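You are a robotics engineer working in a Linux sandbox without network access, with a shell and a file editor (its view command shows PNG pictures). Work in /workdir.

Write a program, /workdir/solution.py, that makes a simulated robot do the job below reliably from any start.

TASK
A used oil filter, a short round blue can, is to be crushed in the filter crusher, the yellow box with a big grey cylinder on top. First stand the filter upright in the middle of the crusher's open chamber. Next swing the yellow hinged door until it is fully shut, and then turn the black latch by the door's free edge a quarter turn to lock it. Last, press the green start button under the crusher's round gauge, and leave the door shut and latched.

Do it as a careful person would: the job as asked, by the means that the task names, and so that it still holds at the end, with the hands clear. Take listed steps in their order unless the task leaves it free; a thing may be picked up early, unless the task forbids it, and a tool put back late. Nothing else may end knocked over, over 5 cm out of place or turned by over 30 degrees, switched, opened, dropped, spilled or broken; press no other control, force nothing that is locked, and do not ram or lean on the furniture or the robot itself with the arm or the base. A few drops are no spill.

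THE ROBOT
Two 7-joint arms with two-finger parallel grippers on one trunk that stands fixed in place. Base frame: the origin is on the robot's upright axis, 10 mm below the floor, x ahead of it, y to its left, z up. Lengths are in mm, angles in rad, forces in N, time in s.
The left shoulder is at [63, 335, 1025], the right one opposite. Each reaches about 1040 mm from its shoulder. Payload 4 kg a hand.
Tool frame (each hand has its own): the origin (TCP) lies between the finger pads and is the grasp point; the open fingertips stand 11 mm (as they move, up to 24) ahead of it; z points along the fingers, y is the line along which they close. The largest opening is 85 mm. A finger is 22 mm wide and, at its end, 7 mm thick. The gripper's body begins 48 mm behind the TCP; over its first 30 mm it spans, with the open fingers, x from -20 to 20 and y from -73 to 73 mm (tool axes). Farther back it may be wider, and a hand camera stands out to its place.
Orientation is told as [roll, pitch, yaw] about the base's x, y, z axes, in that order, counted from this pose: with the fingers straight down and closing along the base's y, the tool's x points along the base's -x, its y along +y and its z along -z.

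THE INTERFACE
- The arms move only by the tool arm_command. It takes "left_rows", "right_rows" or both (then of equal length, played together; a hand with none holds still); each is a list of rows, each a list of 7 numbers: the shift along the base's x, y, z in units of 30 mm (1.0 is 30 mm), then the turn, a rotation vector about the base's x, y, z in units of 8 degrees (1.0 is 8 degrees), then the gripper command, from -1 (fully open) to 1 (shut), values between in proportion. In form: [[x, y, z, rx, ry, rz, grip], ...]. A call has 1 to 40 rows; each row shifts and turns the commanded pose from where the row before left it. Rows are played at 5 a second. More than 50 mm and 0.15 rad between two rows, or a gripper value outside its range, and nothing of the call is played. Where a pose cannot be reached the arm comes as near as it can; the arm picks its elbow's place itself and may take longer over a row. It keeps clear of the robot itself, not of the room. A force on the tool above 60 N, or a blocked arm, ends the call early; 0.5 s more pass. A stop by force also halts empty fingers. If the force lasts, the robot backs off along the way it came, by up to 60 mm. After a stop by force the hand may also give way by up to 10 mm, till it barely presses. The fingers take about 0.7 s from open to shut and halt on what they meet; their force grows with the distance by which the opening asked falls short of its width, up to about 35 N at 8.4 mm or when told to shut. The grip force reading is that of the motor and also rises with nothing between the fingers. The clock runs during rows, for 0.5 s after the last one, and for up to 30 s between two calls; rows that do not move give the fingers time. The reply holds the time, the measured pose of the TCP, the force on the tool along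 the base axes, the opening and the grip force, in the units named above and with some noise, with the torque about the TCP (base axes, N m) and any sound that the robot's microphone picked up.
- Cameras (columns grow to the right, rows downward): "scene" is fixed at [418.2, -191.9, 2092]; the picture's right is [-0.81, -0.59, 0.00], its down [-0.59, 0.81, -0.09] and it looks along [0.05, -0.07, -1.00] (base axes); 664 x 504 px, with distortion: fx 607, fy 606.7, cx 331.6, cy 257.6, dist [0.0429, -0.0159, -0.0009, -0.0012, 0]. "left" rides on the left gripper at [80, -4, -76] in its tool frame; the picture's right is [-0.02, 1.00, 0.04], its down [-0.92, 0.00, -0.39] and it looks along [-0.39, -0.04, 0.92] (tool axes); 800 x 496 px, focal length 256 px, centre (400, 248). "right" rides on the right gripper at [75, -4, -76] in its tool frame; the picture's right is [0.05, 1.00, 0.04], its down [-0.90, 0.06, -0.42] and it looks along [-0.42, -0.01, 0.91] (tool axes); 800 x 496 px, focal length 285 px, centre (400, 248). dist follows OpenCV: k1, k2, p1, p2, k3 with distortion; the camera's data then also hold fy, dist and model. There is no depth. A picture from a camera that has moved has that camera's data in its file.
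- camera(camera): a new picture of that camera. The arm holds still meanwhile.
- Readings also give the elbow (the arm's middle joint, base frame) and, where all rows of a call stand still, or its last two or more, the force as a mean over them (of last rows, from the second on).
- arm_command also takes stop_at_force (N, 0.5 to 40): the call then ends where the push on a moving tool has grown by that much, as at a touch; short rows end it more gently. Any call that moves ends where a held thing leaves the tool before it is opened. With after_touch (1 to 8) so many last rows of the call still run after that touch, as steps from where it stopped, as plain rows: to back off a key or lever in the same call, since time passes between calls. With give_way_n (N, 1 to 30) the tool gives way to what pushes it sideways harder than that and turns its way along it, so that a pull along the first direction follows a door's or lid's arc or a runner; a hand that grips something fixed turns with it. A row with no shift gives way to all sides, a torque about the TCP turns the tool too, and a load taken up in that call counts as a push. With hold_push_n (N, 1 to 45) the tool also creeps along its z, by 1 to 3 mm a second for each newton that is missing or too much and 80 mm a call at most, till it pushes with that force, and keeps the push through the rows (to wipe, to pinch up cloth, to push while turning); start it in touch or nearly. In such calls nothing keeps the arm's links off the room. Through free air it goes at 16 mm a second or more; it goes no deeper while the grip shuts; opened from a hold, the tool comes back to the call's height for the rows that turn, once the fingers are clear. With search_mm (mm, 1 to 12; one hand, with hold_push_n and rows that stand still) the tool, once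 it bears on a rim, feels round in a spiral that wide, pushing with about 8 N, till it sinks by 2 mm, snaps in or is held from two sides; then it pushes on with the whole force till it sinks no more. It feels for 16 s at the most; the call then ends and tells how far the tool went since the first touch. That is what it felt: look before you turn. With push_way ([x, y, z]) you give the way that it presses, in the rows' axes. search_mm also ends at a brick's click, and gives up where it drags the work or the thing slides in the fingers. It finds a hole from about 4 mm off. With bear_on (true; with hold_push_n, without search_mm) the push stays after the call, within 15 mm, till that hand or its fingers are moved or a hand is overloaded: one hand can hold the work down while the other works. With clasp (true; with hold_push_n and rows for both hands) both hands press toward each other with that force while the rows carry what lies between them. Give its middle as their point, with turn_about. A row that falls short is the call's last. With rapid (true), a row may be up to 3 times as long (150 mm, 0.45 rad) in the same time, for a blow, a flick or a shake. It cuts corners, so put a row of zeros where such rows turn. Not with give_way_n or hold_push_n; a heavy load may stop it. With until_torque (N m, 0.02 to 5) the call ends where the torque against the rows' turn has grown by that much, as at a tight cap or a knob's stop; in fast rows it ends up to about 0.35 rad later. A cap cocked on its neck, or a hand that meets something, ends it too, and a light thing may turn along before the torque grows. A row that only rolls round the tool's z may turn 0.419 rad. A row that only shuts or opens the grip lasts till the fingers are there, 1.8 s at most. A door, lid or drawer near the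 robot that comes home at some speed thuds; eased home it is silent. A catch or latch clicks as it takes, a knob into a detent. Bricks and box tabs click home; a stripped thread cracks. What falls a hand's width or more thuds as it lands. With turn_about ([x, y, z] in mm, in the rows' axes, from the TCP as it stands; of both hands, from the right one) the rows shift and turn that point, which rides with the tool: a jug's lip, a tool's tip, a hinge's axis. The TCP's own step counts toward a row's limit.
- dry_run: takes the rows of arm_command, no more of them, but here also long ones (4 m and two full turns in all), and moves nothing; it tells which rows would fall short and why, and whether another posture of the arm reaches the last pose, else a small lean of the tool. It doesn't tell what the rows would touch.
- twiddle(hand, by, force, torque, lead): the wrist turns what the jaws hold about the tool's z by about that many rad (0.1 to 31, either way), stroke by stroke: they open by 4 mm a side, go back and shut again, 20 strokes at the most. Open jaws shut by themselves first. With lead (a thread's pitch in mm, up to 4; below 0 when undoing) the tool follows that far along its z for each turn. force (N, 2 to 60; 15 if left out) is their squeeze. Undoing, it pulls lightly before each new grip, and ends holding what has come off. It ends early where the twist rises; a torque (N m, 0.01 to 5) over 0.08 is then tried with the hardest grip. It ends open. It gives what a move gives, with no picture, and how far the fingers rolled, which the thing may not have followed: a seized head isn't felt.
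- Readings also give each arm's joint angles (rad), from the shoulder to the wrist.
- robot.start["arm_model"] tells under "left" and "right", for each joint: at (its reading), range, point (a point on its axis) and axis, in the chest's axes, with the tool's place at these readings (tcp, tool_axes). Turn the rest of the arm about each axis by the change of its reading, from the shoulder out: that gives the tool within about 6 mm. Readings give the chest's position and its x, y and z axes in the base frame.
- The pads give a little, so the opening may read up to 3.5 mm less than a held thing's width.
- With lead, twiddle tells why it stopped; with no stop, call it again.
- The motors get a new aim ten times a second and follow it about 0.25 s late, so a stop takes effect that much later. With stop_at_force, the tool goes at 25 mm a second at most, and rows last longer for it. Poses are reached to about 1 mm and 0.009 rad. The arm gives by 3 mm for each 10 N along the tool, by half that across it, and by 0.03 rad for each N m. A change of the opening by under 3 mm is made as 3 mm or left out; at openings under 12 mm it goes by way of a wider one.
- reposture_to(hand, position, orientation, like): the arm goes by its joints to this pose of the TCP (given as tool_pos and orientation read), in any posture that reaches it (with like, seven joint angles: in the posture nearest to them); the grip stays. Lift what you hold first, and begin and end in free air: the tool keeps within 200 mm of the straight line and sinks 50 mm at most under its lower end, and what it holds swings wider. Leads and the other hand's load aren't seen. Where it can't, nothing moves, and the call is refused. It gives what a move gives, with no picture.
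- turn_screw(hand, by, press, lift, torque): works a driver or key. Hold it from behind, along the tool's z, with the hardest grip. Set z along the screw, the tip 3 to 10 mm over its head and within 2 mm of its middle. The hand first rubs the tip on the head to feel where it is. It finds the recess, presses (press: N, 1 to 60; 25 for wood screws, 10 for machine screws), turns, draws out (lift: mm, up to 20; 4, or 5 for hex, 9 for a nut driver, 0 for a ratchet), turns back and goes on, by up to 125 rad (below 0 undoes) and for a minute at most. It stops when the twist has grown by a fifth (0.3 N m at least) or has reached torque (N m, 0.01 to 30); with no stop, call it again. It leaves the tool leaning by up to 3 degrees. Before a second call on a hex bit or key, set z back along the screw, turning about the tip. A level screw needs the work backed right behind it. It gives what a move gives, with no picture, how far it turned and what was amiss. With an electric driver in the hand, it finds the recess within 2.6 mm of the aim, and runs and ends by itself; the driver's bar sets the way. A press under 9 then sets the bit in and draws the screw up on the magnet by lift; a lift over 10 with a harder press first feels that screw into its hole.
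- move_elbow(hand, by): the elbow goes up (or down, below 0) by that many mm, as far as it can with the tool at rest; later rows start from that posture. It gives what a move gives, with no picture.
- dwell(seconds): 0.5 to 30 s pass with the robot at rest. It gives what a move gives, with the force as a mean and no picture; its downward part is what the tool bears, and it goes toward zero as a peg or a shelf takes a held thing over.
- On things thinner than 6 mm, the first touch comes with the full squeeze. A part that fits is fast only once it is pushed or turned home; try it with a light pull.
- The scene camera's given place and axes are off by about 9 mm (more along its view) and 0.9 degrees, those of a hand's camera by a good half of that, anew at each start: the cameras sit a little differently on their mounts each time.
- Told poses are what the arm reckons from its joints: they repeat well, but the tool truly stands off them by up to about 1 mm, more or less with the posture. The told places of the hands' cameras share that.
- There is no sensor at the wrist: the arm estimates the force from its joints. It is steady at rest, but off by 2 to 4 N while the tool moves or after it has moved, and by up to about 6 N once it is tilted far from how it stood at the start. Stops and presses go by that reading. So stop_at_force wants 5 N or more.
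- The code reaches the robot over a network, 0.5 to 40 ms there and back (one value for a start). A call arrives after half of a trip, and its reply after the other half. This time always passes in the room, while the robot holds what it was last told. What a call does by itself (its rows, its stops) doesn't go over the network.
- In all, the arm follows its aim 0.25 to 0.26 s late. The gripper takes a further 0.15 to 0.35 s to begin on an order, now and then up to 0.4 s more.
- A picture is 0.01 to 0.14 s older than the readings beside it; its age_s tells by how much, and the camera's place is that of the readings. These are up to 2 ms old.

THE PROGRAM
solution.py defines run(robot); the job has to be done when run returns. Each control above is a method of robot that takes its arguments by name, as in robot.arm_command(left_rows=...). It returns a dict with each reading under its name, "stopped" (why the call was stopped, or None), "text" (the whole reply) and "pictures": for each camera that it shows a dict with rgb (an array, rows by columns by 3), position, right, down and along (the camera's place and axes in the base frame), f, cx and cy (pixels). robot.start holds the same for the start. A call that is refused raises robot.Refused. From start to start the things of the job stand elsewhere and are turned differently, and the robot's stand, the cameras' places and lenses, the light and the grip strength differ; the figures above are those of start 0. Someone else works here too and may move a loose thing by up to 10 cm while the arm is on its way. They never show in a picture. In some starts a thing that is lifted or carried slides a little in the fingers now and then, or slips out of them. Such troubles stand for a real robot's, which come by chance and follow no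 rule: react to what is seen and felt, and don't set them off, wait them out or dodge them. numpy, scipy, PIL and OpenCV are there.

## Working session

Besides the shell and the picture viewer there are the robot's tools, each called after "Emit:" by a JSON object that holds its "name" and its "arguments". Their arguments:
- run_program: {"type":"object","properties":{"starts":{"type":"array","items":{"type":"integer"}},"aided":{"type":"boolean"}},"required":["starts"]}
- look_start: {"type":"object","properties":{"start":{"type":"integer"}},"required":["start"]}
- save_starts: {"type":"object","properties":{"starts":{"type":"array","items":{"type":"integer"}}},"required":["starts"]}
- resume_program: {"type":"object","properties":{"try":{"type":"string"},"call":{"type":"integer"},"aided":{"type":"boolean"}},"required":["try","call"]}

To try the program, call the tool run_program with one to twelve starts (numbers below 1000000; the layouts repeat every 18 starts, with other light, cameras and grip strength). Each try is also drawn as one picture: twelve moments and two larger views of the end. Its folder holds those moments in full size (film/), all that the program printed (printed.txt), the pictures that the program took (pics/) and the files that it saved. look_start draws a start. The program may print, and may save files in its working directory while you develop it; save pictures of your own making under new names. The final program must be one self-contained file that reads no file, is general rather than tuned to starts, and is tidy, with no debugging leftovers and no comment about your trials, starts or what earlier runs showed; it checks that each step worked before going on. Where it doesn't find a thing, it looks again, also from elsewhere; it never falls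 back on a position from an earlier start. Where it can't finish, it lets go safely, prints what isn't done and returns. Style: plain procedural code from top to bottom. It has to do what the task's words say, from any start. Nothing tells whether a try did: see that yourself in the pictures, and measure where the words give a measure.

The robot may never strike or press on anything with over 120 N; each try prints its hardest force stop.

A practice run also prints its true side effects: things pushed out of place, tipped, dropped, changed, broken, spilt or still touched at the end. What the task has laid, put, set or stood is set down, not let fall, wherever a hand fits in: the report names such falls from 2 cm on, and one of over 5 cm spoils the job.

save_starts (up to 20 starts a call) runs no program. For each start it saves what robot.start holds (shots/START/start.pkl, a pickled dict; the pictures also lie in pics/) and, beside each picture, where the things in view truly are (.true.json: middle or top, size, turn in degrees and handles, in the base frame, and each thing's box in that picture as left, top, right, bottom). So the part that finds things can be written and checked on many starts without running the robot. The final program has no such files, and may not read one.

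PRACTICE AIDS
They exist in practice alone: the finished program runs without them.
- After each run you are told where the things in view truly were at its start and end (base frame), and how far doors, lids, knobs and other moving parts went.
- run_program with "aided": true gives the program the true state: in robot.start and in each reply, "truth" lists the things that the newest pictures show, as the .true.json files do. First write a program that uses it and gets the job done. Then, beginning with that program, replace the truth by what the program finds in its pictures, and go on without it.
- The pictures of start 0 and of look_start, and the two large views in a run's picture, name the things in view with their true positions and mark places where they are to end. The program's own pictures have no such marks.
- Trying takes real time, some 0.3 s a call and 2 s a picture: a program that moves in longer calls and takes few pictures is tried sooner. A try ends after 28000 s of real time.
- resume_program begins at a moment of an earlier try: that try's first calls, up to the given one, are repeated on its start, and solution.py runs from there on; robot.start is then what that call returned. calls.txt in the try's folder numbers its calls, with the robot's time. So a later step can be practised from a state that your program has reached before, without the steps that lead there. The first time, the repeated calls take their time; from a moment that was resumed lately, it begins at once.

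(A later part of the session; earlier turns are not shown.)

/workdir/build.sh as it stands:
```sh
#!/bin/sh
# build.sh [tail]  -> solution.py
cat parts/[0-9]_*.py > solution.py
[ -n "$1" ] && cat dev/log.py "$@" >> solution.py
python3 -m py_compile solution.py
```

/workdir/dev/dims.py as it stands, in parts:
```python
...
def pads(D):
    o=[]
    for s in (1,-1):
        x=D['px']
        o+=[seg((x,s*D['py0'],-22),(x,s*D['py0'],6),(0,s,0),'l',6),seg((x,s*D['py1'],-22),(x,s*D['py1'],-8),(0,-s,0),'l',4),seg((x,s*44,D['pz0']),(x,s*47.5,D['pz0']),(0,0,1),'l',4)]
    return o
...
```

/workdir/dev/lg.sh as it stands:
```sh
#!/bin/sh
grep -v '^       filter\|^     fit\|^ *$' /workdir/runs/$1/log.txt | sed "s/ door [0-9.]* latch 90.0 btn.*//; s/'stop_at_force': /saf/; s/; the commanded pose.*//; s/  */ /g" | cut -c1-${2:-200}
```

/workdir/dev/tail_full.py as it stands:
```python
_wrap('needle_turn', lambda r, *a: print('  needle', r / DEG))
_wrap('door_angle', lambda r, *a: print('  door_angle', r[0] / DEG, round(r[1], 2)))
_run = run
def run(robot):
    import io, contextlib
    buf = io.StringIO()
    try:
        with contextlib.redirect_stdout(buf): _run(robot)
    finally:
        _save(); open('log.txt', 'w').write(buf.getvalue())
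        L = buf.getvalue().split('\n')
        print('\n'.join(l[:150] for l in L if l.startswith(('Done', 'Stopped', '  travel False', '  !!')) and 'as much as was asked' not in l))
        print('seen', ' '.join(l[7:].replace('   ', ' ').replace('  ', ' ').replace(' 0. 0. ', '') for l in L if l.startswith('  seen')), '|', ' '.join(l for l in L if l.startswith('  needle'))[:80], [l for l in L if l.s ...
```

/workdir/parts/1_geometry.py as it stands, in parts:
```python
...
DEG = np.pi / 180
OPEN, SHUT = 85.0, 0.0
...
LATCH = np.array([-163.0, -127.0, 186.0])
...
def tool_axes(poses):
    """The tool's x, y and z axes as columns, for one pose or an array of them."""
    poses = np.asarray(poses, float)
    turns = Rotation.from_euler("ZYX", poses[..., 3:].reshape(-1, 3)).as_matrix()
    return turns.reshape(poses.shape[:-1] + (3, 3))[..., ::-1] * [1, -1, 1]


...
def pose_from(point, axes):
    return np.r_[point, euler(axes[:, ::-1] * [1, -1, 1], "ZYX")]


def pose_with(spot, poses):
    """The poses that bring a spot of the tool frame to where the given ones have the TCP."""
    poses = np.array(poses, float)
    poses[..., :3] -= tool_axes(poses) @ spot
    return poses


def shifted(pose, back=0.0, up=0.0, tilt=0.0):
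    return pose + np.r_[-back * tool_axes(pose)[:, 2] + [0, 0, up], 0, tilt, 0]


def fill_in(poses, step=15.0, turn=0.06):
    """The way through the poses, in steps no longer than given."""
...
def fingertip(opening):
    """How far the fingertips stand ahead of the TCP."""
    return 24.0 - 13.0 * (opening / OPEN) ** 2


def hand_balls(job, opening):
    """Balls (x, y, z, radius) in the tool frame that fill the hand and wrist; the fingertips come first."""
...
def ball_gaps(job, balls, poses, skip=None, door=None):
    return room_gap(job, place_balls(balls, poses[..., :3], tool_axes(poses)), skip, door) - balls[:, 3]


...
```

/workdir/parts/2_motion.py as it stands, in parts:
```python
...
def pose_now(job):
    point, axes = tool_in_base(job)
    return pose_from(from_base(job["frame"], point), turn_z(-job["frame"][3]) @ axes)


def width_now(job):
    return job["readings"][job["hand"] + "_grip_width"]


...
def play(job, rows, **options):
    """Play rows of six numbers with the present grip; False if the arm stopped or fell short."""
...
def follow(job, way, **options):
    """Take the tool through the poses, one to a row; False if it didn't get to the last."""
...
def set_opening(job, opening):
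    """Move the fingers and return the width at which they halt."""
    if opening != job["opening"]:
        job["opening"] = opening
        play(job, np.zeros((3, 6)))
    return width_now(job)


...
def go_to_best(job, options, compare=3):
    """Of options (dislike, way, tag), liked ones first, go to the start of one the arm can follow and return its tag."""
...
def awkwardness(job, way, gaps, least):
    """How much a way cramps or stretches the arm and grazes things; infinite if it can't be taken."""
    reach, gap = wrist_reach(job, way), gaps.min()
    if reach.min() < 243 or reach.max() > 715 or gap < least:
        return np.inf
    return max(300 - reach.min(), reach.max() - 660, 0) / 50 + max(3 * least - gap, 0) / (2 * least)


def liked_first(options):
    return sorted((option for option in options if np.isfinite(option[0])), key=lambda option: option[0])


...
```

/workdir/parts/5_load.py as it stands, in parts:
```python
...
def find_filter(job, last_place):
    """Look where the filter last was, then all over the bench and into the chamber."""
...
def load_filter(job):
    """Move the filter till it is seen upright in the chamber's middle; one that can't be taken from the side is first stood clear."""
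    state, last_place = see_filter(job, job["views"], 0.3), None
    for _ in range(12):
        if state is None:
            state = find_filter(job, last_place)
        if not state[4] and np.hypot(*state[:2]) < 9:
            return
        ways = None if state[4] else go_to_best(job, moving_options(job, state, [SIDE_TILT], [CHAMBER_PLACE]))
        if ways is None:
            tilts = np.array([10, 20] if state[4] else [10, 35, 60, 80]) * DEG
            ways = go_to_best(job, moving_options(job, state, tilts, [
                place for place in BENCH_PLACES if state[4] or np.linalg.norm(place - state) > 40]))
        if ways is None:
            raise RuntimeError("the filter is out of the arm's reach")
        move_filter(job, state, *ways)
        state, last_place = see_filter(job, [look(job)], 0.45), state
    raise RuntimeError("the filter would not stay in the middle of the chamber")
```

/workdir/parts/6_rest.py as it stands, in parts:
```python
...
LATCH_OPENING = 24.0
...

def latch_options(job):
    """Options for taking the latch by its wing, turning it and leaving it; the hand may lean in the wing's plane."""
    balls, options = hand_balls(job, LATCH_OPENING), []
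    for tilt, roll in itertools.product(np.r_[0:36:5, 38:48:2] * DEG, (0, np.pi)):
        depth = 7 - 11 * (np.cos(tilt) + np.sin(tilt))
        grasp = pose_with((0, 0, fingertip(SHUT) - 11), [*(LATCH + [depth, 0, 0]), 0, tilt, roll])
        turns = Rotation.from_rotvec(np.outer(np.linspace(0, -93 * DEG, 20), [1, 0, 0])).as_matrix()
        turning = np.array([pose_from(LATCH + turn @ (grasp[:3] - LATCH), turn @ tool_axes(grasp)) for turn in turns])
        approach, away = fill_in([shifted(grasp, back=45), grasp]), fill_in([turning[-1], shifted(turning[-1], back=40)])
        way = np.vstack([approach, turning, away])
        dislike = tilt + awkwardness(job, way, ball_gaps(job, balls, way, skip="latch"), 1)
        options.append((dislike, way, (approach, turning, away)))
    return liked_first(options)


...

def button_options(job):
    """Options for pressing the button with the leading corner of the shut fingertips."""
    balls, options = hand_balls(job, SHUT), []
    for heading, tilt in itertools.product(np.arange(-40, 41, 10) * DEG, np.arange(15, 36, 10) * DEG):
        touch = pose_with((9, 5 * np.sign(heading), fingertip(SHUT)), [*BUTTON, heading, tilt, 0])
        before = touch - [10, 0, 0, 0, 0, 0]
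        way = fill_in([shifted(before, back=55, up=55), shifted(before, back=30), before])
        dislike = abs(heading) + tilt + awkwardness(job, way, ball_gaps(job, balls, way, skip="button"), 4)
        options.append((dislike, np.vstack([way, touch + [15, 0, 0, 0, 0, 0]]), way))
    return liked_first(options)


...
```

```bash
cd /workdir && dev/lg.sh 012_start4 | sed -n '8,45p'; echo; dev/lg.sh 012_start5 | sed -n '12,32p'; echo; dev/lg.sh 012_start7 | sed -n '8,60p'
```

```text
 look 3 t 49.7 [-257.8 -124.2 116.1 30. 10.1 -0.1] q [ 0.2 0.6 0.4 2.4 0.7 -1.4 -0.3]
 door_angle 104.75 0.26
 seen [-354.9 -118. 15. 0. 0. ]
 look 4 t 64.8 [-401.5 -90.7 116.4 -29.8 21.5 -0.1] q [ 1.2 0.4 0.2 2.2 -1.8 -1.2 0.6]
 seen [-354.2 -118.7 15. 0. 0. ]
 play 7 {saf12} True t 69.4 [-389.9 -97.8 29.3 -29.9 10.2 0.2] w 85.2 F [1.2 3.8 0. ] M [ 0. -0.3 -0.2] | filter [-355.7 -119. -6.2]
 look 5 t 70.5 [-389.9 -97.9 29.6 -29.9 10.2 0.2] q [ 1.3 0.9 0.2 2.3 -1.6 -1.2 0. ]
 seen [-354. -119.4 15. 0. 0. ]
 play 3 {saf12} True t 73.1 [-354.1 -118.4 22.7 -29.8 10.2 0.2] w 85.2 F [1.2 3.7 1.3] M [ 0.1 0.1 -0.2] | filter [-355.7 -119. -6.2]
 play 3 {} True t 75.1 [-354.3 -118.3 22.8 -30. 10.2 0.2] w 75.3 F [0.9 4.1 0.9] M [ 0. 0. -0.2] | filter [-354.6 -118. -6.2]
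 play 23 {saf20} True t 85.6 [-175.8 -0.9 62.1 -7.5 9.9 -0.1] w 75.3 F [ 1.3 0.2 -4.6] M [ 0.2 -0.3 0.3] | filter [-176.5 -1.3 32.8]
 look 6 t 86.7 [-175.9 -0.6 62.2 -7.5 9.9 -0.1] q [ 1. 0.8 0.4 1.9 -0.9 -0.9 0.1]
 play 14 {saf12} True t 94.7 [-2.7 -0.9 63.3 0.1 9.8 -0.2] w 71.3 F [3. 2.7 3.1] M [0.2 0.1 0. ] | filter [-10.4 -1.3 23.8]
 !! 96.3 ["stopped in row 5 (right hand): the force on the tool changed by as much as was asked
 play 14 {saf6} False t 96.3 [-3. -2. 63.3 0.1 9.8 -0.1] w 71.3 F [3.5 2.4 2.6] M [0.2 0.2 0.2] | filter [-10.5 -2.3 23.8]
 play 3 {} True t 97.8 [-3. -1.9 63.4 0.1 9.8 -0.1] w 85.2 F [3. 1. 1.2] M [0.3 0.2 0.2] | filter [-11.5 -2.3 23.8]
 play 23 {} True t 103.2 [-220.2 -14.7 114. -0. 15. 0.1] w 85.2 F [1.7 2.2 1.3] M [0.1 0.1 0. ] | filter [-11.5 -2.3 23.8]
 look 7 t 104.3 [-219.8 -14.7 113.7 -0. 15. 0.1] q [ 0.9 0.6 0.4 2.1 -0.7 -0.8 0.2]
 seen [-8.4 -2.2 45. 0. 0. ]
 play 3 {} True t 106.9 [-219.8 -14.7 113.8 -0. 15. 0.1] w 0.0 F [1.7 2.1 1.3] M [0.1 0.1 0. ] | filter [-11.5 -2.3 23.8]
 !! 127.3 ['heard: click']
 play 39 {} True t 127.3 [-170.8 -74.8 199.2 9. 71.9 0.5] w 0.0 F [-0.1 -1.3 1.1] M [ 0.1 -0. 0.1] | filter [-11.5 -2.3 23.8] door -0.0 latch 90.0 btn -0.0 ndl -0.0 ram 0.1
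 !! 130.0 ["stopped in row 11 (right hand): the force on the tool changed by as much as was asked
 play 14 {saf10} False t 130.0 [-159.1 -75. 199.8 9.4 72.4 0.9] w 0.0 F [-0.8 -1.1 0.7] M [0. 0.1 0.1] | filter [-11.5 -2.3 23.8] door -0.0 latch 90.0 btn -0.0 ndl -0.0 ram 0.1
 play 5 {} True t 131.5 [-192. -76.8 242.4 8.2 71.7 -0.3] w 0.0 F [ 1.1 -0.7 -0.2] M [0.1 0.2 0.1] | filter [-11.5 -2.3 23.8] door -0.0 latch 90.0 btn -0.0 ndl -0.0 ram 0.1
 play 3 {} True t 133.0 [-192. -76.8 242.4 8.2 71.7 -0.3] w 23.9 F [ 0.9 -1. -0.5] M [0.1 0.1 0.1] | filter [-11.5 -2.3 23.8] door -0.0 latch 90.0 btn -0.0 ndl -0.0 ram 0.1
 play 4 {saf12} True t 150.3 [-179.8 -127.3 185.8 0.1 0. -0. ] w 23.9 F [ 2.9 1.5 -0.2] M [ 0.1 -0.3 0.1] | filter [-11.5 -2.3 23.8] door -0.0 latch 90.0 btn -0.0 ndl -0.0 ram 0.1
 play 3 {} True t 152.0 [-179.7 -126.7 185.8 0.1 -0.1 -0. ] w 8.7 F [2.4 2.2 2.2] M [0.1 0.7 0.3] | filter [-11.5 -2.3 23.8] door -0.0 latch 90.0 btn -0.0 ndl -0.0 ram 0.1
 play 20 {} True t 156.5 [-179.7 -125.8 185.6 0.1 -0.1 -90.8] w 9.3 F [5.2 6.8 0. ] M [ 1.5 -0.2 -0.1] | filter [-11.5 -2.3 23.8] door -0.0 latch -0.0 btn -0.0 ndl -0.0 ram 0.1
 play 3 {} True t 158.0 [-180.2 -127.1 186.4 0.1 -0.1 -93.1] w 23.9 F [2.6 3.3 0.9] M [ 0.3 -0.1 -0. ] | filter [-11.5 -2.3 23.8] door -0.0 latch -0.0 btn -0.0 ndl -0.0 ram 0.1
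 play 4 {} True t 159.3 [-225.6 -127. 186.4 0.1 -0.1 -93.1] w 23.9 F [ 1.5 2.8 -0.6] M [ 0.4 -0.2 -0.1] | filter [-11.5 -2.3 23.8] door -0.0 latch -0.0 btn -0.0 ndl -0.0 ram 0.1
 play 3 {} True t 160.8 [-225.3 -127. 186.7 0.1 -0.1 -93.1] w 0.0 F [2.2 3.2 0.3] M [ 0.2 -0.2 -0.1] | filter [-11.5 -2.3 23.8] door -0.0 latch -0.0 btn -0.0 ndl -0.0 ram 0.1
 play 8 {} True t 168.3 [-167.7 -154.9 36.6 -0.1 15.1 -0. ] w 0.0 F [1.6 1.1 1.6] M [0.1 0.2 0.2] | filter [-11.5 -2.3 23.8] door -0.0 latch -0.0 btn -0.0 ndl -0.0 ram 0.1
 !! 171.3 ['heard: click', "stopped in row 13 (right hand): the force on the tool changed by as much as was asked
 play 14 {saf15} False t 171.3 [-155. -154.9 37.7 -0.2 15.1 -0. ] w 0.0 F [0. 1.1 0.6] M [ 0.2 -0.1 0.1] | filter [-11.5 -2.3 23.8] door -0.0 latch -0.0 btn 5.0 ndl 168.0 ram 20.9
 play 8 {} True t 173.5 [-220.7 -154.8 105.8 0.2 15.2 -0.1] w 0.0 F [2. 1.5 1.7] M [ 0.2 0.2 -0. ] | filter [-11.5 -2.3 23.8] door -0.0 latch -0.0 btn -0.0 ndl 166.3 ram 48.3
 look 8 t 174.6 [-220.3 -154.8 106.6 0.2 15.1 -0. ] q [ 0.9 0.6 0.8 2.3 0. -0.9 -0.5]
 needle 168.0

 play 7 {saf12} True t 69.2 [-404.7 86. 29.1 -0. 10. -0.2] w 85.1 F [ 0.2 -0.8 1.1] M [-0.1 0.2 0.2] | filter [-363.3 85.3 -5.3]
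 look 5 t 70.4 [-404.5 85.9 29.4 -0. 10. -0.2] q [ 1.1 0.9 -0.3 2.1 -1.2 -1.5 0.2]
 seen [-363.7 85.1 15. 0. 0. ]
 play 3 {saf12} True t 73.1 [-362.6 85.8 22.2 -0.1 10. -0.2] w 85.1 F [ 0.2 -0.3 -0.4] M [-0.1 -0.1 0. ] | filter [-363.3 85.3 -5.3]
 play 3 {} True t 74.8 [-363. 85.6 22.2 -0.1 10. -0.2] w 75.6 F [ 0.4 -1. 0. ] M [0. 0.1 0.2] | filter [-363.3 85.3 -5.3]
 play 21 {saf20} True t 84.8 [-177.2 0.3 61.9 0.8 10.1 -0.2] w 75.6 F [ 1.1 -1.1 -5.1] M [ 0. -0. 0.] | filter [-177.7 0.8 33.7]
 look 6 t 85.9 [-177.1 0.2 61.9 0.8 10.1 -0.2] q [ 0.6 0.8 -0.1 1.9 -0.7 -1.1 0.3]
 play 14 {saf12} True t 93.6 [-3.3 -0.4 61.6 0.3 9.8 -0.2] w 75.6 F [ 1.2 0.5 -3.8] M [-0.1 -0.1 0.1] | filter [-3.6 -0.3 33.7]
 !! 96.5 ["stopped in row 12 (right hand): the force on the tool changed by as much as was asked
 play 13 {saf6} False t 96.5 [-4.4 -0.4 52.4 0.3 9.9 -0.2] w 75.6 F [ 1. -0.7 -1.3] M [-0. 0.2 0.2] | filter [-4.6 -0.3 24.7]
 play 3 {} True t 98.0 [-4.4 -0.4 52.4 0.3 9.9 -0.2] w 85.1 F [ 0.9 -1.3 -0.3] M [0. 0.1 0.2] | filter [-4.6 -0.3 24.7]
 play 23 {} True t 103.4 [-220.6 -15.3 114. 0.3 14.9 0.3] w 85.1 F [ 2.5 0. -0.7] M [-0. 0. -0.1] | filter [-4.6 -0.3 24.7]
 look 7 t 104.5 [-220.4 -15.3 114. 0.3 14.8 0.3] q [ 0.7 0.6 -0.1 2. -0.9 -1. 0.4]
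 seen [-4.3 -1.2 45. 0. 0. ]
 play 3 {} True t 107.2 [-220.4 -15.3 114.1 0.3 14.8 0.3] w 0.0 F [ 2.5 0. -0.7] M [-0. 0. -0.1] | filter [-4.6 -0.3 24.7]
 !! 131.7 ['heard: click']
 play 41 {} True t 131.7 [-171.3 -75.6 198.5 10.1 69.1 -0.3] w 0.0 F [-1. -1.8 -0.4] M [ 0.3 -0.3 0.1] | filter [-4.6 -0.3 24.7]
 !! 134.2 ["stopped in row 10 (right hand): the force on the tool changed by as much as was asked
 play 14 {saf10} False t 134.2 [-159.6 -75.9 198.7 10.1 69.5 -0.3] w 0.0 F [-2.5 0.6 0.4] M [ 0. -0.3 -0. ] | filter [-4.6 -0.3 24.7] door -0.0 latch 90.0 btn -0.0 ndl -0.0 ram 0.1
 play 5 {} True t 135.8 [-195.3 -77.9 239.8 10.1 69.2 -0.3] w 0.0 F [ 1.5 -0.2 -0.1] M [ 0.1 -0.1 0. ] | filter [-4.6 -0.3 24.7] door -0.0 latch 90.0 btn -0.0 ndl -0.0 ram 0.1
 play 3 {} True t 137.3 [-195.3 -77.7 241.1 10.1 69.2 -0.3] w 23.9 F [ 0.9 -0.4 -0.6] M [ 0.2 0. -0.1] | filter [-4.6 -0.3 24.7] door -0.0 latch 90.0 btn -0.0 ndl -0.0 ram 0.1

 door_angle 95.25 0.37
 seen [-287. 22. 15. 0. 0.]
 look 4 t 62.8 [-305.4 -28.6 116.6 69.7 21.7 -0.2] q [-1.8 0.4 -0. 2.2 2.2 -1.5 -0.5]
 seen [-288. 23.2 15. 0. 0. ]
 play 7 {saf12} True t 67.5 [-302. -15.6 29.1 70.2 9.9 -0.1] w 85.0 F [-0.2 1.9 3.1] M [-0.3 0.3 -0.1] | filter [-288.9 21.8 -5.6]
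 look 5 t 68.7 [-302.1 -15.7 29.1 70.2 10. -0.1] q [-1.8 0.9 -0.1 2.2 2.1 -1.4 -0.1]
 seen [-287.6 24. 15. 0. 0. ]
 play 3 {saf12} True t 71.7 [-288.2 23.3 22.5 70.1 9.9 -0. ] w 85.0 F [-0.7 1.9 3.6] M [-0.3 0.3 -0.1] | filter [-288.9 21.8 -5.6]
 play 3 {} True t 73.4 [-288. 22.9 22.6 70. 9.9 -0.1] w 75.6 F [-0.5 1.9 4. ] M [-0.5 0.4 -0.1] | filter [-288.9 21.8 -5.6]
 play 13 {saf20} True t 79.6 [-176.2 9.6 62.7 44.5 9.9 -0.3] w 75.6 F [1.3 3.1 0.8] M [-0.4 0.6 -0.1] | filter [-177.3 9.7 34.4]
 look 6 t 80.7 [-176.5 9.4 62.3 44.5 9.9 -0.2] q [-1.6 0.8 -0.2 2.4 1.4 -1.2 0.1]
 play 18 {saf12} True t 88.3 [-2.5 -0.4 62. 0.2 9.9 0.2] w 75.6 F [0.2 4.8 1. ] M [-0.3 0.7 -0.6] | filter [-3.3 -0. 33.4]
 !! 91.0 ["stopped in row 11 (right hand): the force on the tool changed by as much as was asked
 play 13 {saf6} False t 91.0 [-2.4 -0.8 53. 0. 9.8 0. ] w 75.6 F [0.5 4.9 5.4] M [-0.2 0.9 -0.5] | filter [-3.3 -0. 24.4]
 play 3 {} True t 92.5 [-2.5 -0.9 53. -0. 9.8 0. ] w 85.0 F [0.7 4.9 4.9] M [-0.3 0.8 -0.5] | filter [-3.3 -0. 24.4]
 play 34 {} True t 100.5 [-220.7 3.6 114.9 60.8 16.1 0.4] w 85.0 F [1. 2.4 4. ] M [-0.4 0.5 -0.1] | filter [-3.3 -0. 24.4]
 look 7 t 101.6 [-220.5 3.7 114.6 60.8 16. 0.4] q [-1.7 0.5 -0.2 2.2 1.9 -1.3 -0.4]
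 seen None
 look 8 t 118.6 [-407.6 21.9 180.7 0.2 44.9 0.1] q [-0.6 -0.8 -0.3 2.4 0.2 0.8 -0.6]
 seen [-0.2 -1.1 45. 0. 0. ]
 play 3 {} True t 122.0 [-407.6 21.9 180.8 0.2 44.9 0.1] w 0.0 F [1.4 2.5 3.2] M [-0.3 0.6 -0.2] | filter [-3.3 -0. 24.4]
 !! 139.7 ['heard: click']
 play 37 {} True t 139.7 [-176. -66.3 194.5 -34. 42.2 -0.2] w 0.0 F [1.6 4.4 2.7] M [-0.6 0.4 -0.5] | filter [-3.3 -0. 24.4] door -0.0 latch 90.0 btn -0.0 ndl -0.0 ram 0.1
 !! 142.4 ["stopped in row 11 (right hand): the force on the tool changed by as much as was asked
 play 14 {saf10} False t 142.4 [-163.5 -66.1 194. -34.5 42.5 -0.4] w 0.0 F [-2.1 4. 1.8] M [-0.6 0.3 -0.6] | filter [-3.3 -0. 24.4] door -0.0 latch 90.0 btn -0.0 ndl -0.0 ram 0.1
 play 5 {} True t 143.9 [-210.3 -46.8 223.9 -33.4 42. 0.5] w 0.0 F [2.2 3.8 2.9] M [-0.4 0.5 -0.7] | filter [-3.3 -0. 24.4] door -0.0 latch 90.0 btn -0.0 ndl -0.0 ram 0.1
 play 3 {} True t 145.5 [-210.4 -47.2 224.4 -33.7 42. 0. ] w 24.1 F [1.8 3.5 2.7] M [-0.3 0.5 -0.5] | filter [-3.3 -0. 24.4] door -0.0 latch 90.0 btn -0.0 ndl -0.0 ram 0.1
 play 4 {saf12} True t 154.2 [-181.3 -126.3 194.3 -0.2 41.8 179.9] w 24.1 F [0.7 3. 3. ] M [-0.5 0.6 -0.2] | filter [-3.3 -0. 24.4] door -0.0 latch 90.0 btn -0.0 ndl -0.0 ram 0.1
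 play 3 {} True t 155.9 [-181.5 -126.9 195.4 -0.2 41.8 179.8] w 8.8 F [1.3 1.2 3.3] M [-0.5 0.2 -0.1] | filter [-3.3 -0. 24.4] door -0.0 latch 90.0 btn -0.0 ndl -0.0 ram 0.1
 play 20 {} True t 160.4 [-181.4 -117.7 185.3 -41.9 -1.1 89.6] w 9.1 F [2. 5.3 6.6] M [ 1.3 0.4 -0.5] | filter [-3.3 -0. 24.4] door -0.0 latch -0.0 btn -0.0 ndl -0.0 ram 0.1
 play 3 {} True t 161.8 [-181.5 -117.8 185.1 -41.8 -1.9 87.6] w 24.1 F [3.2 6.9 5.7] M [ 0.3 0.5 -1.2] | filter [-3.3 -0. 24.4] door -0.0 latch -0.0 btn -0.0 ndl -0.0 ram 0.1
 play 5 {} True t 163.3 [-215. -87.7 183.8 -41.7 -1.9 87.7] w 24.1 F [3.3 6.5 5.6] M [ 0.4 0.4 -1. ] | filter [-3.3 -0. 24.4] door -0.0 latch -0.0 btn -0.0 ndl -0.0 ram 0.1
 play 3 {} True t 165.1 [-214.9 -87.8 183.7 -41.8 -1.9 87.7] w 0.0 F [3.3 6.7 5.4] M [ 0.4 0.5 -1.2] | filter [-3.3 -0. 24.4] door -0.0 latch -0.0 btn -0.0 ndl -0.0 ram 0.1
 play 8 {} True t 180.8 [-167.3 -162.7 37.3 30.1 15.1 -0.1] w 0.0 F [-0.1 2.4 4.7] M [-0.4 0.6 -0.1] | filter [-3.3 -0. 24.4] door -0.0 latch -0.0 btn -0.0 ndl -0.0 ram 0.1
 !! 184.0 ['heard: click', "stopped in row 13 (right hand): the force on the tool changed by as much as was asked
 play 14 {saf15} False t 184.0 [-152.7 -163.5 37.5 30.3 15. -0.1] w 0.0 F [-4.2 1.6 4.7] M [-0.5 0.7 -0.2] | filter [-3.3 -0. 24.4] door -0.0 latch -0.0 btn 5.0 ndl 168.0 ram 0.1
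 play 8 {} True t 186.1 [-211.3 -188.4 106.7 29.6 15.2 -0.1] w 0.0 F [0.8 3.8 4.3] M [-0.5 0.8 -0.2] | filter [-3.3 -0. 24.4] door -0.0 latch -0.0 btn -0.0 ndl 166.3 ram 0.1
 look 9 t 187.2 [-211.3 -188.4 106.7 29.6 15. -0.1] q [-2.6 0.7 -0.9 2.2 1.9 -0.8 -0.5]
 needle 165.0
 play 3 {} True t 192.5 [-286.7 -140.7 174.6 29.8 25. 0.1] w 85.0 F [0.7 3.2 3.4] M [-0.4 0.5 -0.1] | filter [-3.3 -0. 24.4] door -0.0 latch -0.0 btn -0.0 ndl 0.0 ram 0.1
 look 10 t 193.7 [-286.7 -140.7 174.6 29.8 25. 0.1] q [-2.6 0.1 -0.6 2.3 2. -1.3 -0.8]
 needle 0.0
 door_angle -0.25 0.54
Done: the filter is in the chamber, the door is shut and latched, and the crusher was started.
```

```bash
cd /workdir && dev/lg.sh 011_start3 260 | sed -n '8,40p'; echo; dev/lg.sh 011_start7 260 | sed -n '14,34p'; echo;  dev/lg.sh 012_start3 260 | sed -n '14,30p'
```

```text
 door_angle 97.0 0.35
 seen [-382.4 16.8 15. 0. 0. ]
 look 4 t 61.7 [-438.4 26.8 117.8 -10. 21.7 0. ] q [ 1.4 0.4 0.1 2.2 -1.8 -1.2 0.6]
 seen [-382.9 17.1 15. 0. 0. ]
 play 7 {saf15} True t 66.3 [-424.9 24.9 30.6 -9.9 10.1 -0.1] w 85.1 F [-3.6 2.9 -0.7] M [-0.2 -0.2 -0.2] | filter [-382.4 16.7 -5.7]
 look 5 t 67.4 [-424.9 25. 30.7 -10. 10.2 -0.1] q [ 1.5 0.8 0.1 2.3 -1.6 -1.3 0. ]
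 seen [-382.3 16.5 15. 0. 0. ]
 play 3 {saf15} True t 69.8 [-385. 17. 24. -10. 10.1 -0.1] w 85.1 F [-2. 3.2 -0.9] M [ 0. -0.1 -0.3] | filter [-382.4 16.7 -5.7]
 play 3 {} True t 71.4 [-385.1 17.3 24.2 -10. 10.1 -0. ] w 74.3 F [-2.4 3.7 -0.7] M [-0.2 -0.2 -0.3] | filter [-382.4 16.7 -5.7]
 look 6 t 72.5 [-385.2 17.2 24.2 -10. 10.1 -0.1] q [ 1.4 0.9 0.2 2.3 -1.5 -1.3 -0. ]
 !! 76.8 ['stopped in row 16 (right hand): the held thing left the tool
 play 18 {} False t 76.8 [-201.6 2.1 69.8 -4.5 10. 0. ] w 0.0 F [-1.4 3.3 -1.3] M [-0. -0.5 -0.3] | filter [-228.5 1.9 -5.7]
 play 3 {} True t 78.9 [-201.2 1.5 69. -4.5 10.2 -0.1] w 85.1 F [-2.2 3.3 -0.9] M [-0.1 -0.2 -0.2] | filter [-225.5 1.1 -5.7]
 play 10 {} True t 81.6 [-255.7 6.2 163.6 -4.4 21.7 0.3] w 85.1 F [-1.4 2.4 -1.6] M [-0.1 -0.3 -0.3] | filter [-225.5 1.1 -5.7]
 look 7 t 82.7 [-255.6 5.9 163.1 -4.6 21.7 0.2] q [ 1.1 0.4 0.4 2.1 -1.4 -0.7 0.7]
 seen [-224.5 1.1 15. 0. 0. ]
 look 8 t 86.6 [-281.6 0.8 117.8 -0. 21.9 -0.1] q [ 1.1 0.4 0.3 2.3 -1.1 -0.8 0.4]
 seen [-225. 0.6 15. 0. 0. ]
 play 7 {saf15} True t 91.7 [-267.1 0.8 30.5 -0. 10.2 0.1] w 85.1 F [-2.4 2.3 -1. ] M [-0. -0.4 -0.2] | filter [-225.5 1.1 -5.7]
 look 9 t 92.8 [-267.2 0.7 30.4 -0. 10.2 0.1] q [ 1. 0.8 0.3 2.3 -0.9 -1.2 -0.1]
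 seen [-224.2 0.1 15. 0. 0. ]
 play 3 {saf15} True t 95.6 [-226.8 -0.2 23.2 -0. 10.2 0. ] w 85.1 F [-2.2 3.2 -2.1] M [-0. -0.2 -0.3] | filter [-225.5 1.1 -5.7]
 play 3 {} True t 97.4 [-227.1 0.3 23.4 0. 10.2 0. ] w 74.9 F [-1.3 2.4 -1.9] M [-0. -0.2 -0.2] | filter [-225.4 0.1 -5.7]
 look 10 t 98.5 [-227.2 0.3 23.4 -0. 10.2 0. ] q [ 0.9 0.9 0.3 2.2 -0.8 -1.2 -0.1]
 play 6 {} True t 100.2 [-176. -0.8 65.9 -0. 9.9 0.1] w 74.9 F [-2.8 3.1 -5.4] M [-0.1 -0.4 -0.3] | filter [-174.3 -0.5 36.3]
 look 11 t 101.4 [-176.4 -0.7 66.6 0.1 9.9 0.2] q [ 0.9 0.8 0.3 2.1 -0.7 -1. -0. ]
 play 15 {saf15} True t 108.9 [-2.8 -0.4 61.6 -0.1 10. 0.1] w 74.9 F [-1.5 2.6 -3.5] M [-0.1 -0.1 -0.3] | filter [-1.2 -0.3 31.3]
 !! 112.0 ["stopped in row 11 (right hand): the force on the tool changed by as much as was asked
 play 11 {saf6} False t 112.0 [-1.9 -0.3 53.9 -0.1 10. 0.1] w 74.9 F [-1.9 3.3 -1.3] M [-0.1 -0.2 -0.2] | filter [-0.2 -0.3 24.3]
 play 3 {} True t 113.5 [-2. -0.3 53.8 -0.1 10. 0.1] w 84.8 F [-2.7 2.7 -1.8] M [ 0.1 -0.3 -0.2] | filter [-0.2 -0.3 24.3]
 play 21 {} True t 118.3 [-221. -15.5 110.5 0.1 14.9 0.3] w 84.8 F [-1.7 2. -1.6] M [ 0.1 -0.4 -0.2] | filter [-0.2 -0.3 24.3]
 look 12 t 119.5 [-220.7 -15.5 110.2 0. 14.9 0.3] q [ 0.9 0.5 0.4 2.2 -0.8 -0.9 0.1]
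 seen [ 3.5 -1. 45. 0. 0. ]

 seen [-286.7 24.2 15. 0. 0. ]
 play 3 {saf15} True t 60.9 [-287.9 21.7 23.7 70. 10.1 -0. ] w 85.0 F [-0.5 2.1 4.1] M [-0.5 0.2 -0.2] | filter [-288.2 22.1 -6. ]
 play 3 {} True t 62.7 [-287.9 21.1 23.8 69.8 10.1 -0. ] w 75.6 F [-0.5 2.2 4.2] M [-0.5 0.2 -0.3] | filter [-288.2 22.1 -6. ]
 look 6 t 63.8 [-287.9 21.1 23.8 69.8 10.1 -0. ] q [-2. 1. -0.5 2.3 2.1 -1. -0.2]
 play 10 {} True t 66.4 [-186.7 2.3 64.5 45. 10. 0.2] w 70.7 F [0.8 3.4 2.2] M [-0.5 0.8 -0.1] | filter [-190.1 1.8 16. ]
 look 7 t 67.5 [-186.8 2. 64.2 44.9 10. 0.2] q [-2. 0.9 -0.7 2.4 1.4 -0.9 0.1]
 !! 70.3 ["stopped in row 5 (right hand): the force on the tool changed by as much as was asked
 play 24 {saf15} False t 70.3 [-146.9 10.3 68.4 37.5 10.7 1. ] w 70.7 F [0.6 3.2 1.3] M [-0.4 0.7 -0.2] | filter [-157. 5.2 21. ]
 !! 74.3 ["stopped in row 17 (right hand): the force on the tool changed by as much as was asked
 play 35 {saf6} False t 74.3 [-148.2 9.8 47.8 38.1 10.6 1.2] w 70.7 F [-0.1 3. 4.4] M [-0.4 0.8 -0.1] | filter [-158.4 5.1 -0. ]
 play 3 {} True t 75.9 [-147.5 10. 48. 38.1 10.8 1.1] w 84.7 F [-0.7 1.4 5.1] M [-0.4 0.6 -0.1] | filter [-161.1 3.5 -5. ]
 play 10 {} True t 78.4 [-189. -22.9 142.7 37.7 22.5 0.7] w 84.7 F [0.5 3.2 4. ] M [-0.5 0.6 -0.2] | filter [-161.1 3.5 -6. ]
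 look 8 t 79.6 [-189.1 -22.5 142.5 37.8 22.3 0.7] q [-2.2 0.3 -0.8 2.4 1.6 -0.8 -0.6]
 seen [-161. 3.6 15. 0. 0. ]
 look 9 t 86.7 [-198. -40.2 117.8 49.8 21.8 -0.1] q [-2.1 0.5 -0.7 2.2 1.9 -0.9 -0.6]
 seen [-161.1 3.8 15. 0. 0. ]
 play 7 {saf15} True t 91.4 [-188.2 -28.2 30.1 50.2 9.9 0.1] w 84.7 F [0.4 1.6 3.9] M [-0.4 0.6 0.1] | filter [-161.1 3.5 -6. ]
 look 10 t 92.5 [-188.3 -28.2 30.2 50.2 10. 0.2] q [-2.1 1. -0.7 2.3 1.7 -0.9 -0.1]
 seen [-165.7 0.7 15. 0. 0. ]
 play 3 {saf15} True t 95.8 [-168.1 -1.4 23.4 50.2 10. 0.2] w 84.7 F [-0.1 2. 5.1] M [-0.5 0.7 -0. ] | filter [-161.1 3.5 -6. ]
 play 3 {} True t 97.3 [-168. -1.6 23.7 50. 10. 0.1] w 74.9 F [0.2 0.6 5.5] M [-0.6 0.5 -0.1] | filter [-162.8 6.2 -6. ]

 look 5 t 60.2 [-422.9 26. 29.9 -10.1 10.3 0. ] q [ 1.3 0.8 -0.1 2.3 -1.6 -1.4 0. ]
 seen [-381.8 18.1 15. 0. 0. ]
 play 3 {saf12} True t 63.4 [-381.4 18.3 22.6 -10.1 10.2 0. ] w 85.1 F [-3. 2.7 -1.2] M [ 0. -0.2 -0.1] | filter [-382.2 18.3 -5.7]
 play 3 {} True t 65.0 [-382.3 18.2 22.4 -10. 10.2 0. ] w 74.3 F [-3.3 5.4 -1.5] M [-0.2 -0.2 -0.4] | filter [-382.2 18.3 -5.7]
 play 21 {saf20} True t 74.9 [-176.7 -1.3 62.9 -3. 9.9 0. ] w 74.3 F [-2.9 2.8 -6.1] M [-0. -0.5 -0.1] | filter [-177.2 -1.2 33.3]
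 look 6 t 76.0 [-176.9 -1.2 62.4 -3. 9.9 -0.1] q [ 0.8 0.8 0.2 2.1 -0.8 -1.1 0.1]
 play 14 {saf12} True t 83.6 [-2.8 -1.4 62.4 0.4 9.9 -0.1] w 74.3 F [-2.8 2.8 -4.9] M [ 0. -0.3 -0.2] | filter [-3. -1. 32.3]
 !! 86.5 ["stopped in row 12 (right hand): the force on the tool changed by as much as was asked
 play 14 {saf6} False t 86.5 [-3.9 -2.1 53.7 0.3 10.1 -0. ] w 74.3 F [-1.8 2.9 -1. ] M [ 0.1 -0.1 -0.3] | filter [-4. -2. 24.3]
 play 3 {} True t 88.0 [-3.9 -2.1 53.6 0.4 10.1 0. ] w 85.1 F [-2.1 2.9 -1.9] M [ 0.1 -0.3 -0.3] | filter [-4. -2. 24.3]
 play 23 {} True t 93.4 [-219.6 -13.9 114.5 0.3 14.9 0.2] w 85.1 F [-1.6 2.9 -1.7] M [-0.1 -0.3 -0.2] | filter [-4. -2. 24.3]
 look 7 t 94.5 [-219.5 -13.9 114.5 0.2 14.8 0.2] q [ 0.8 0.5 0.2 2.2 -0.8 -0.9 0.2]
 seen [-0.8 -3.2 45. 0. 0. ]
 play 3 {} True t 97.5 [-219.5 -13.9 114.5 0.2 14.8 0.2] w 0.0 F [-1.7 2.7 -1.3] M [-0.1 -0.2 -0.2] | filter [-4. -2. 24.3]
 play 37 {} True t 115.0 [-178.1 -65.3 189.5 -34.6 28.6 0.1] w 0.0 F [-1.5 3. -1.4] M [-0.1 -0.3 -0.2] | filter [-4. -2. 24.3]
 !! 117.9 ['heard: click', "stopped in row 12 (right hand): the force on the tool changed by as much as was asked
 play 14 {saf10} False t 117.9 [-164.4 -64.7 189.1 -34.8 28.7 -0.1] w 0.0 F [-5.2 1.5 -1.2] M [-0.1 -0.3 -0.1] | filter [-4. -2. 24.3] door -0.0 latch 90.0 btn -0.0 ndl -0.0 ram 0.1
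```

```bash
cd /workdir && python3 - <<'E'
p='parts/5_load.py';s=open(p).read()
s=s.replace("""    for _ in range(12):
        if state is None:
            state = find_filter(job, last_place)
        if not state[4] and np.hypot(*state[:2]) < 9:
""","""    for attempt in range(12):
        if state is None:
            state = find_filter(job, last_place)
        if not state[4] and np.hypot(*state[:2]) < min(5 + attempt, 10):
""")
open(p,'w').write(s)
p='parts/6_rest.py';s=open(p).read()
a=s.index('def latch_options');b=s.index('def button_options')
s=s[:a]+'''def latch_options(job, turned):
    """Options for taking the latch by its wing, turning it on and leaving it; the hand may lean in the wing's plane."""
    balls, options = hand_balls(job, LATCH_OPENING), []
    turns = Rotation.from_rotvec(np.outer(np.linspace(turned, 93 * DEG, 20), [-1, 0, 0])).as_matrix()
    for tilt, roll in itertools.product(np.r_[0:36:5, 38:48:2] * DEG, (0, np.pi)):
        depth = 7 - 11 * (np.cos(tilt) + np.sin(tilt))
        grasp = pose_with((0, 0, fingertip(SHUT) - 11), [*(LATCH + [depth, 0, 0]), 0, tilt, roll])
        turning = np.array([pose_from(LATCH + turn @ (grasp[:3] - LATCH), turn @ tool_axes(grasp)) for turn in turns])
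        approach = fill_in([shifted(turning[0], back=45), turning[0]])
        way = np.vstack([approach, turning, fill_in([turning[-1], shifted(turning[-1], back=45)])])
        dislike = tilt + awkwardness(job, way, ball_gaps(job, balls, way, skip="latch"), 1)
        options.append((dislike, way, (approach, turning)))
    return liked_first(options)


def lock_latch(job):
    """Turn the latch; it is locked once the hand has made its quarter turn with the wing still flat between the pads."""
    turned = 0.0
    for _ in range(3):
        set_opening(job, LATCH_OPENING)
        ways = go_to_best(job, latch_options(job, turned))
        if ways is None:
            raise RuntimeError("the latch is out of the arm's reach")
        approach, turning = ways
        if follow(job, approach, stop_at_force=12) and 5 < set_opening(job, SHUT) < 20:
            follow(job, turning)
            turned = np.arcsin(abs(tool_axes(pose_now(job))[2, 1]))
        locked = turned > 86 * DEG and 5 < width_now(job) < 11
        set_opening(job, LATCH_OPENING)
        follow(job, fill_in([pose_now(job), shifted(pose_now(job), back=45)]))
        if locked:
            return
    raise RuntimeError("the latch would not turn")


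'''+s[b:]
open(p,'w').write(s)
E
grep -h "play 20 {}" runs/01[012]_start*/log.txt | sed 's/  */ /g' | cut -c1-150
cat > dev/tail_drop.py <<'E'
_cf = carry_filter
_N = [0]
def carry_filter(job, carry):
    _N[0] += 1
    if _N[0] > 1: return _cf(job, carry)
    mode = MODES[min(MODES, key=lambda k: np.hypot(*(np.array(k) - carry[0, :2])))]
    print('  !! MODE', mode)
    if mode[0] == 'drop':
        carry = fill_in(carry, 4); k = np.argmax(carry[:, 0] > mode[1])
        follow(job, np.vstack([carry[:k:4], carry[k]]))
        play(job, np.zeros((2, 6)))
        set_opening(job, OPEN)
    elif mode[0] == 'put':
        follow(job, fill_in([*carry[:-6], carry[-1] + [mode[1], mode[2], 0, 0, 0, 0]]))
    else:
        p = carry[0].copy(); p[2] += 25; q = p.copy(); q[4] = mode[1] * DEG; q[5] = mode[2] * DEG; q[:2] += mode[3]
        r = q.copy(); r[2] -= 22
        follow(job, fill_in([carry[0], p, q, r]))
        set_opening(job, OPEN)
        u = shifted(r, back=60, up=60); v = u.copy(); v[5] = 0; v[4] = 40 * DEG
        follow(job, fill_in([r, u, v]))
E
cat > dev/modes.py <<'E'
MODES = {(-183,-289): ('drop', -135), (-311,-116): ('drop', -108), (-285,-61): ('tip', 85, 0, (30,0)), (-362,86): ('put', -25, 12), (-222,-242): ('drop', -126), (-193,-61): ('drop', -148)}
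E
./build.sh dev/modes.py dev/tail_drop.py dev/tail_full.py
```

```text
 play 20 {} True t 131.9 [-179.7 -125.5 184.3 0. 0.1 -91.6] w 9.6 F [ 1.1 0.3 -6.4] M [ 1.3 -0.8 0.7] | filter [ 1. 0.6 23.2] door -0.0 latch -0.0 btn
 play 20 {} True t 143.7 [-179.8 -126.5 186.3 0.1 -0. -92. ] w 9.6 F [ 0.2 -2.6 0.7] M [0.5 0.3 0.3] | filter [ 0.3 -0.3 25.1] door -0.0 latch -0.0 bt
 play 20 {} True t 149.5 [-180.1 -125.9 185.1 0.3 0.1 -90.8] w 9.1 F [-1.5 4. -2. ] M [ 1. -1.2 1.3] | filter [-0.9 -2. 23.3] door -0.0 latch -0.0 btn
 play 20 {} True t 160.8 [-182.4 -122.9 185.4 -14.6 -0.5 -90.5] w 9.2 F [-4.2 5.4 -1.4] M [ 1.5 -0.4 0.5] | filter [-0.2 -0.3 24.3] door -0.0 latch -0
 play 20 {} True t 255.0 [-181.4 -117.7 185.1 -41.7 -1. -90.9] w 9.1 F [4.4 9.2 5.2] M [ 1.4 0.5 -1.6] | filter [-1.2 0.3 24. ] door -0.0 latch -0.0 b
 play 20 {} True t 148.2 [-179.8 -124.9 185.6 0.3 -0. -90.5] w 9.2 F [-1.8 3.6 -1.1] M [ 1.8 -0.1 1.6] | filter [ 3.3 -0.2 25.3] door -0.0 latch -0.0 
 play 20 {} True t 148.5 [-183.1 -120.4 184.9 -24.8 -0.6 -91.3] w 9.8 F [-0.5 0.7 3. ] M [0.8 0. 0.9] | filter [-2.5 -0.8 24.5] door -0.0 latch -0.0 b
 play 20 {} True t 151.9 [-180.4 -126.1 185.2 0.1 -0.1 -90.4] w 9.3 F [ 0.6 -1.1 1.9] M [ 1.6 1. -0.7] | filter [-0.7 1.7 24. ] door -0.0 latch -0.0 b
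 play 20 {} True t 139.4 [-181.9 -122.4 185.6 -14.8 -0.4 -90.4] w 9.2 F [-2.8 8.2 -2. ] M [ 1.2 -0. -1.2] | filter [-4. -2. 24.3] door -0.0 latch -0.0
 play 20 {} True t 156.5 [-179.7 -125.8 185.6 0.1 -0.1 -90.8] w 9.3 F [5.2 6.8 0. ] M [ 1.5 -0.2 -0.1] | filter [-11.5 -2.3 23.8] door -0.0 latch -0.0
 play 20 {} True t 162.3 [-179.5 -126.1 185.5 0.2 -0. -90.5] w 9.1 F [2.2 2.3 0.5] M [1.3 0.2 0. ] | filter [-4.6 -0.3 24.7] door -0.0 latch -0.0 btn 
 play 20 {} True t 160.4 [-181.4 -117.7 185.3 -41.9 -1.1 89.6] w 9.1 F [2. 5.3 6.6] M [ 1.3 0.4 -0.5] | filter [-3.3 -0. 24.4] door -0.0 latch -0.0 bt
```

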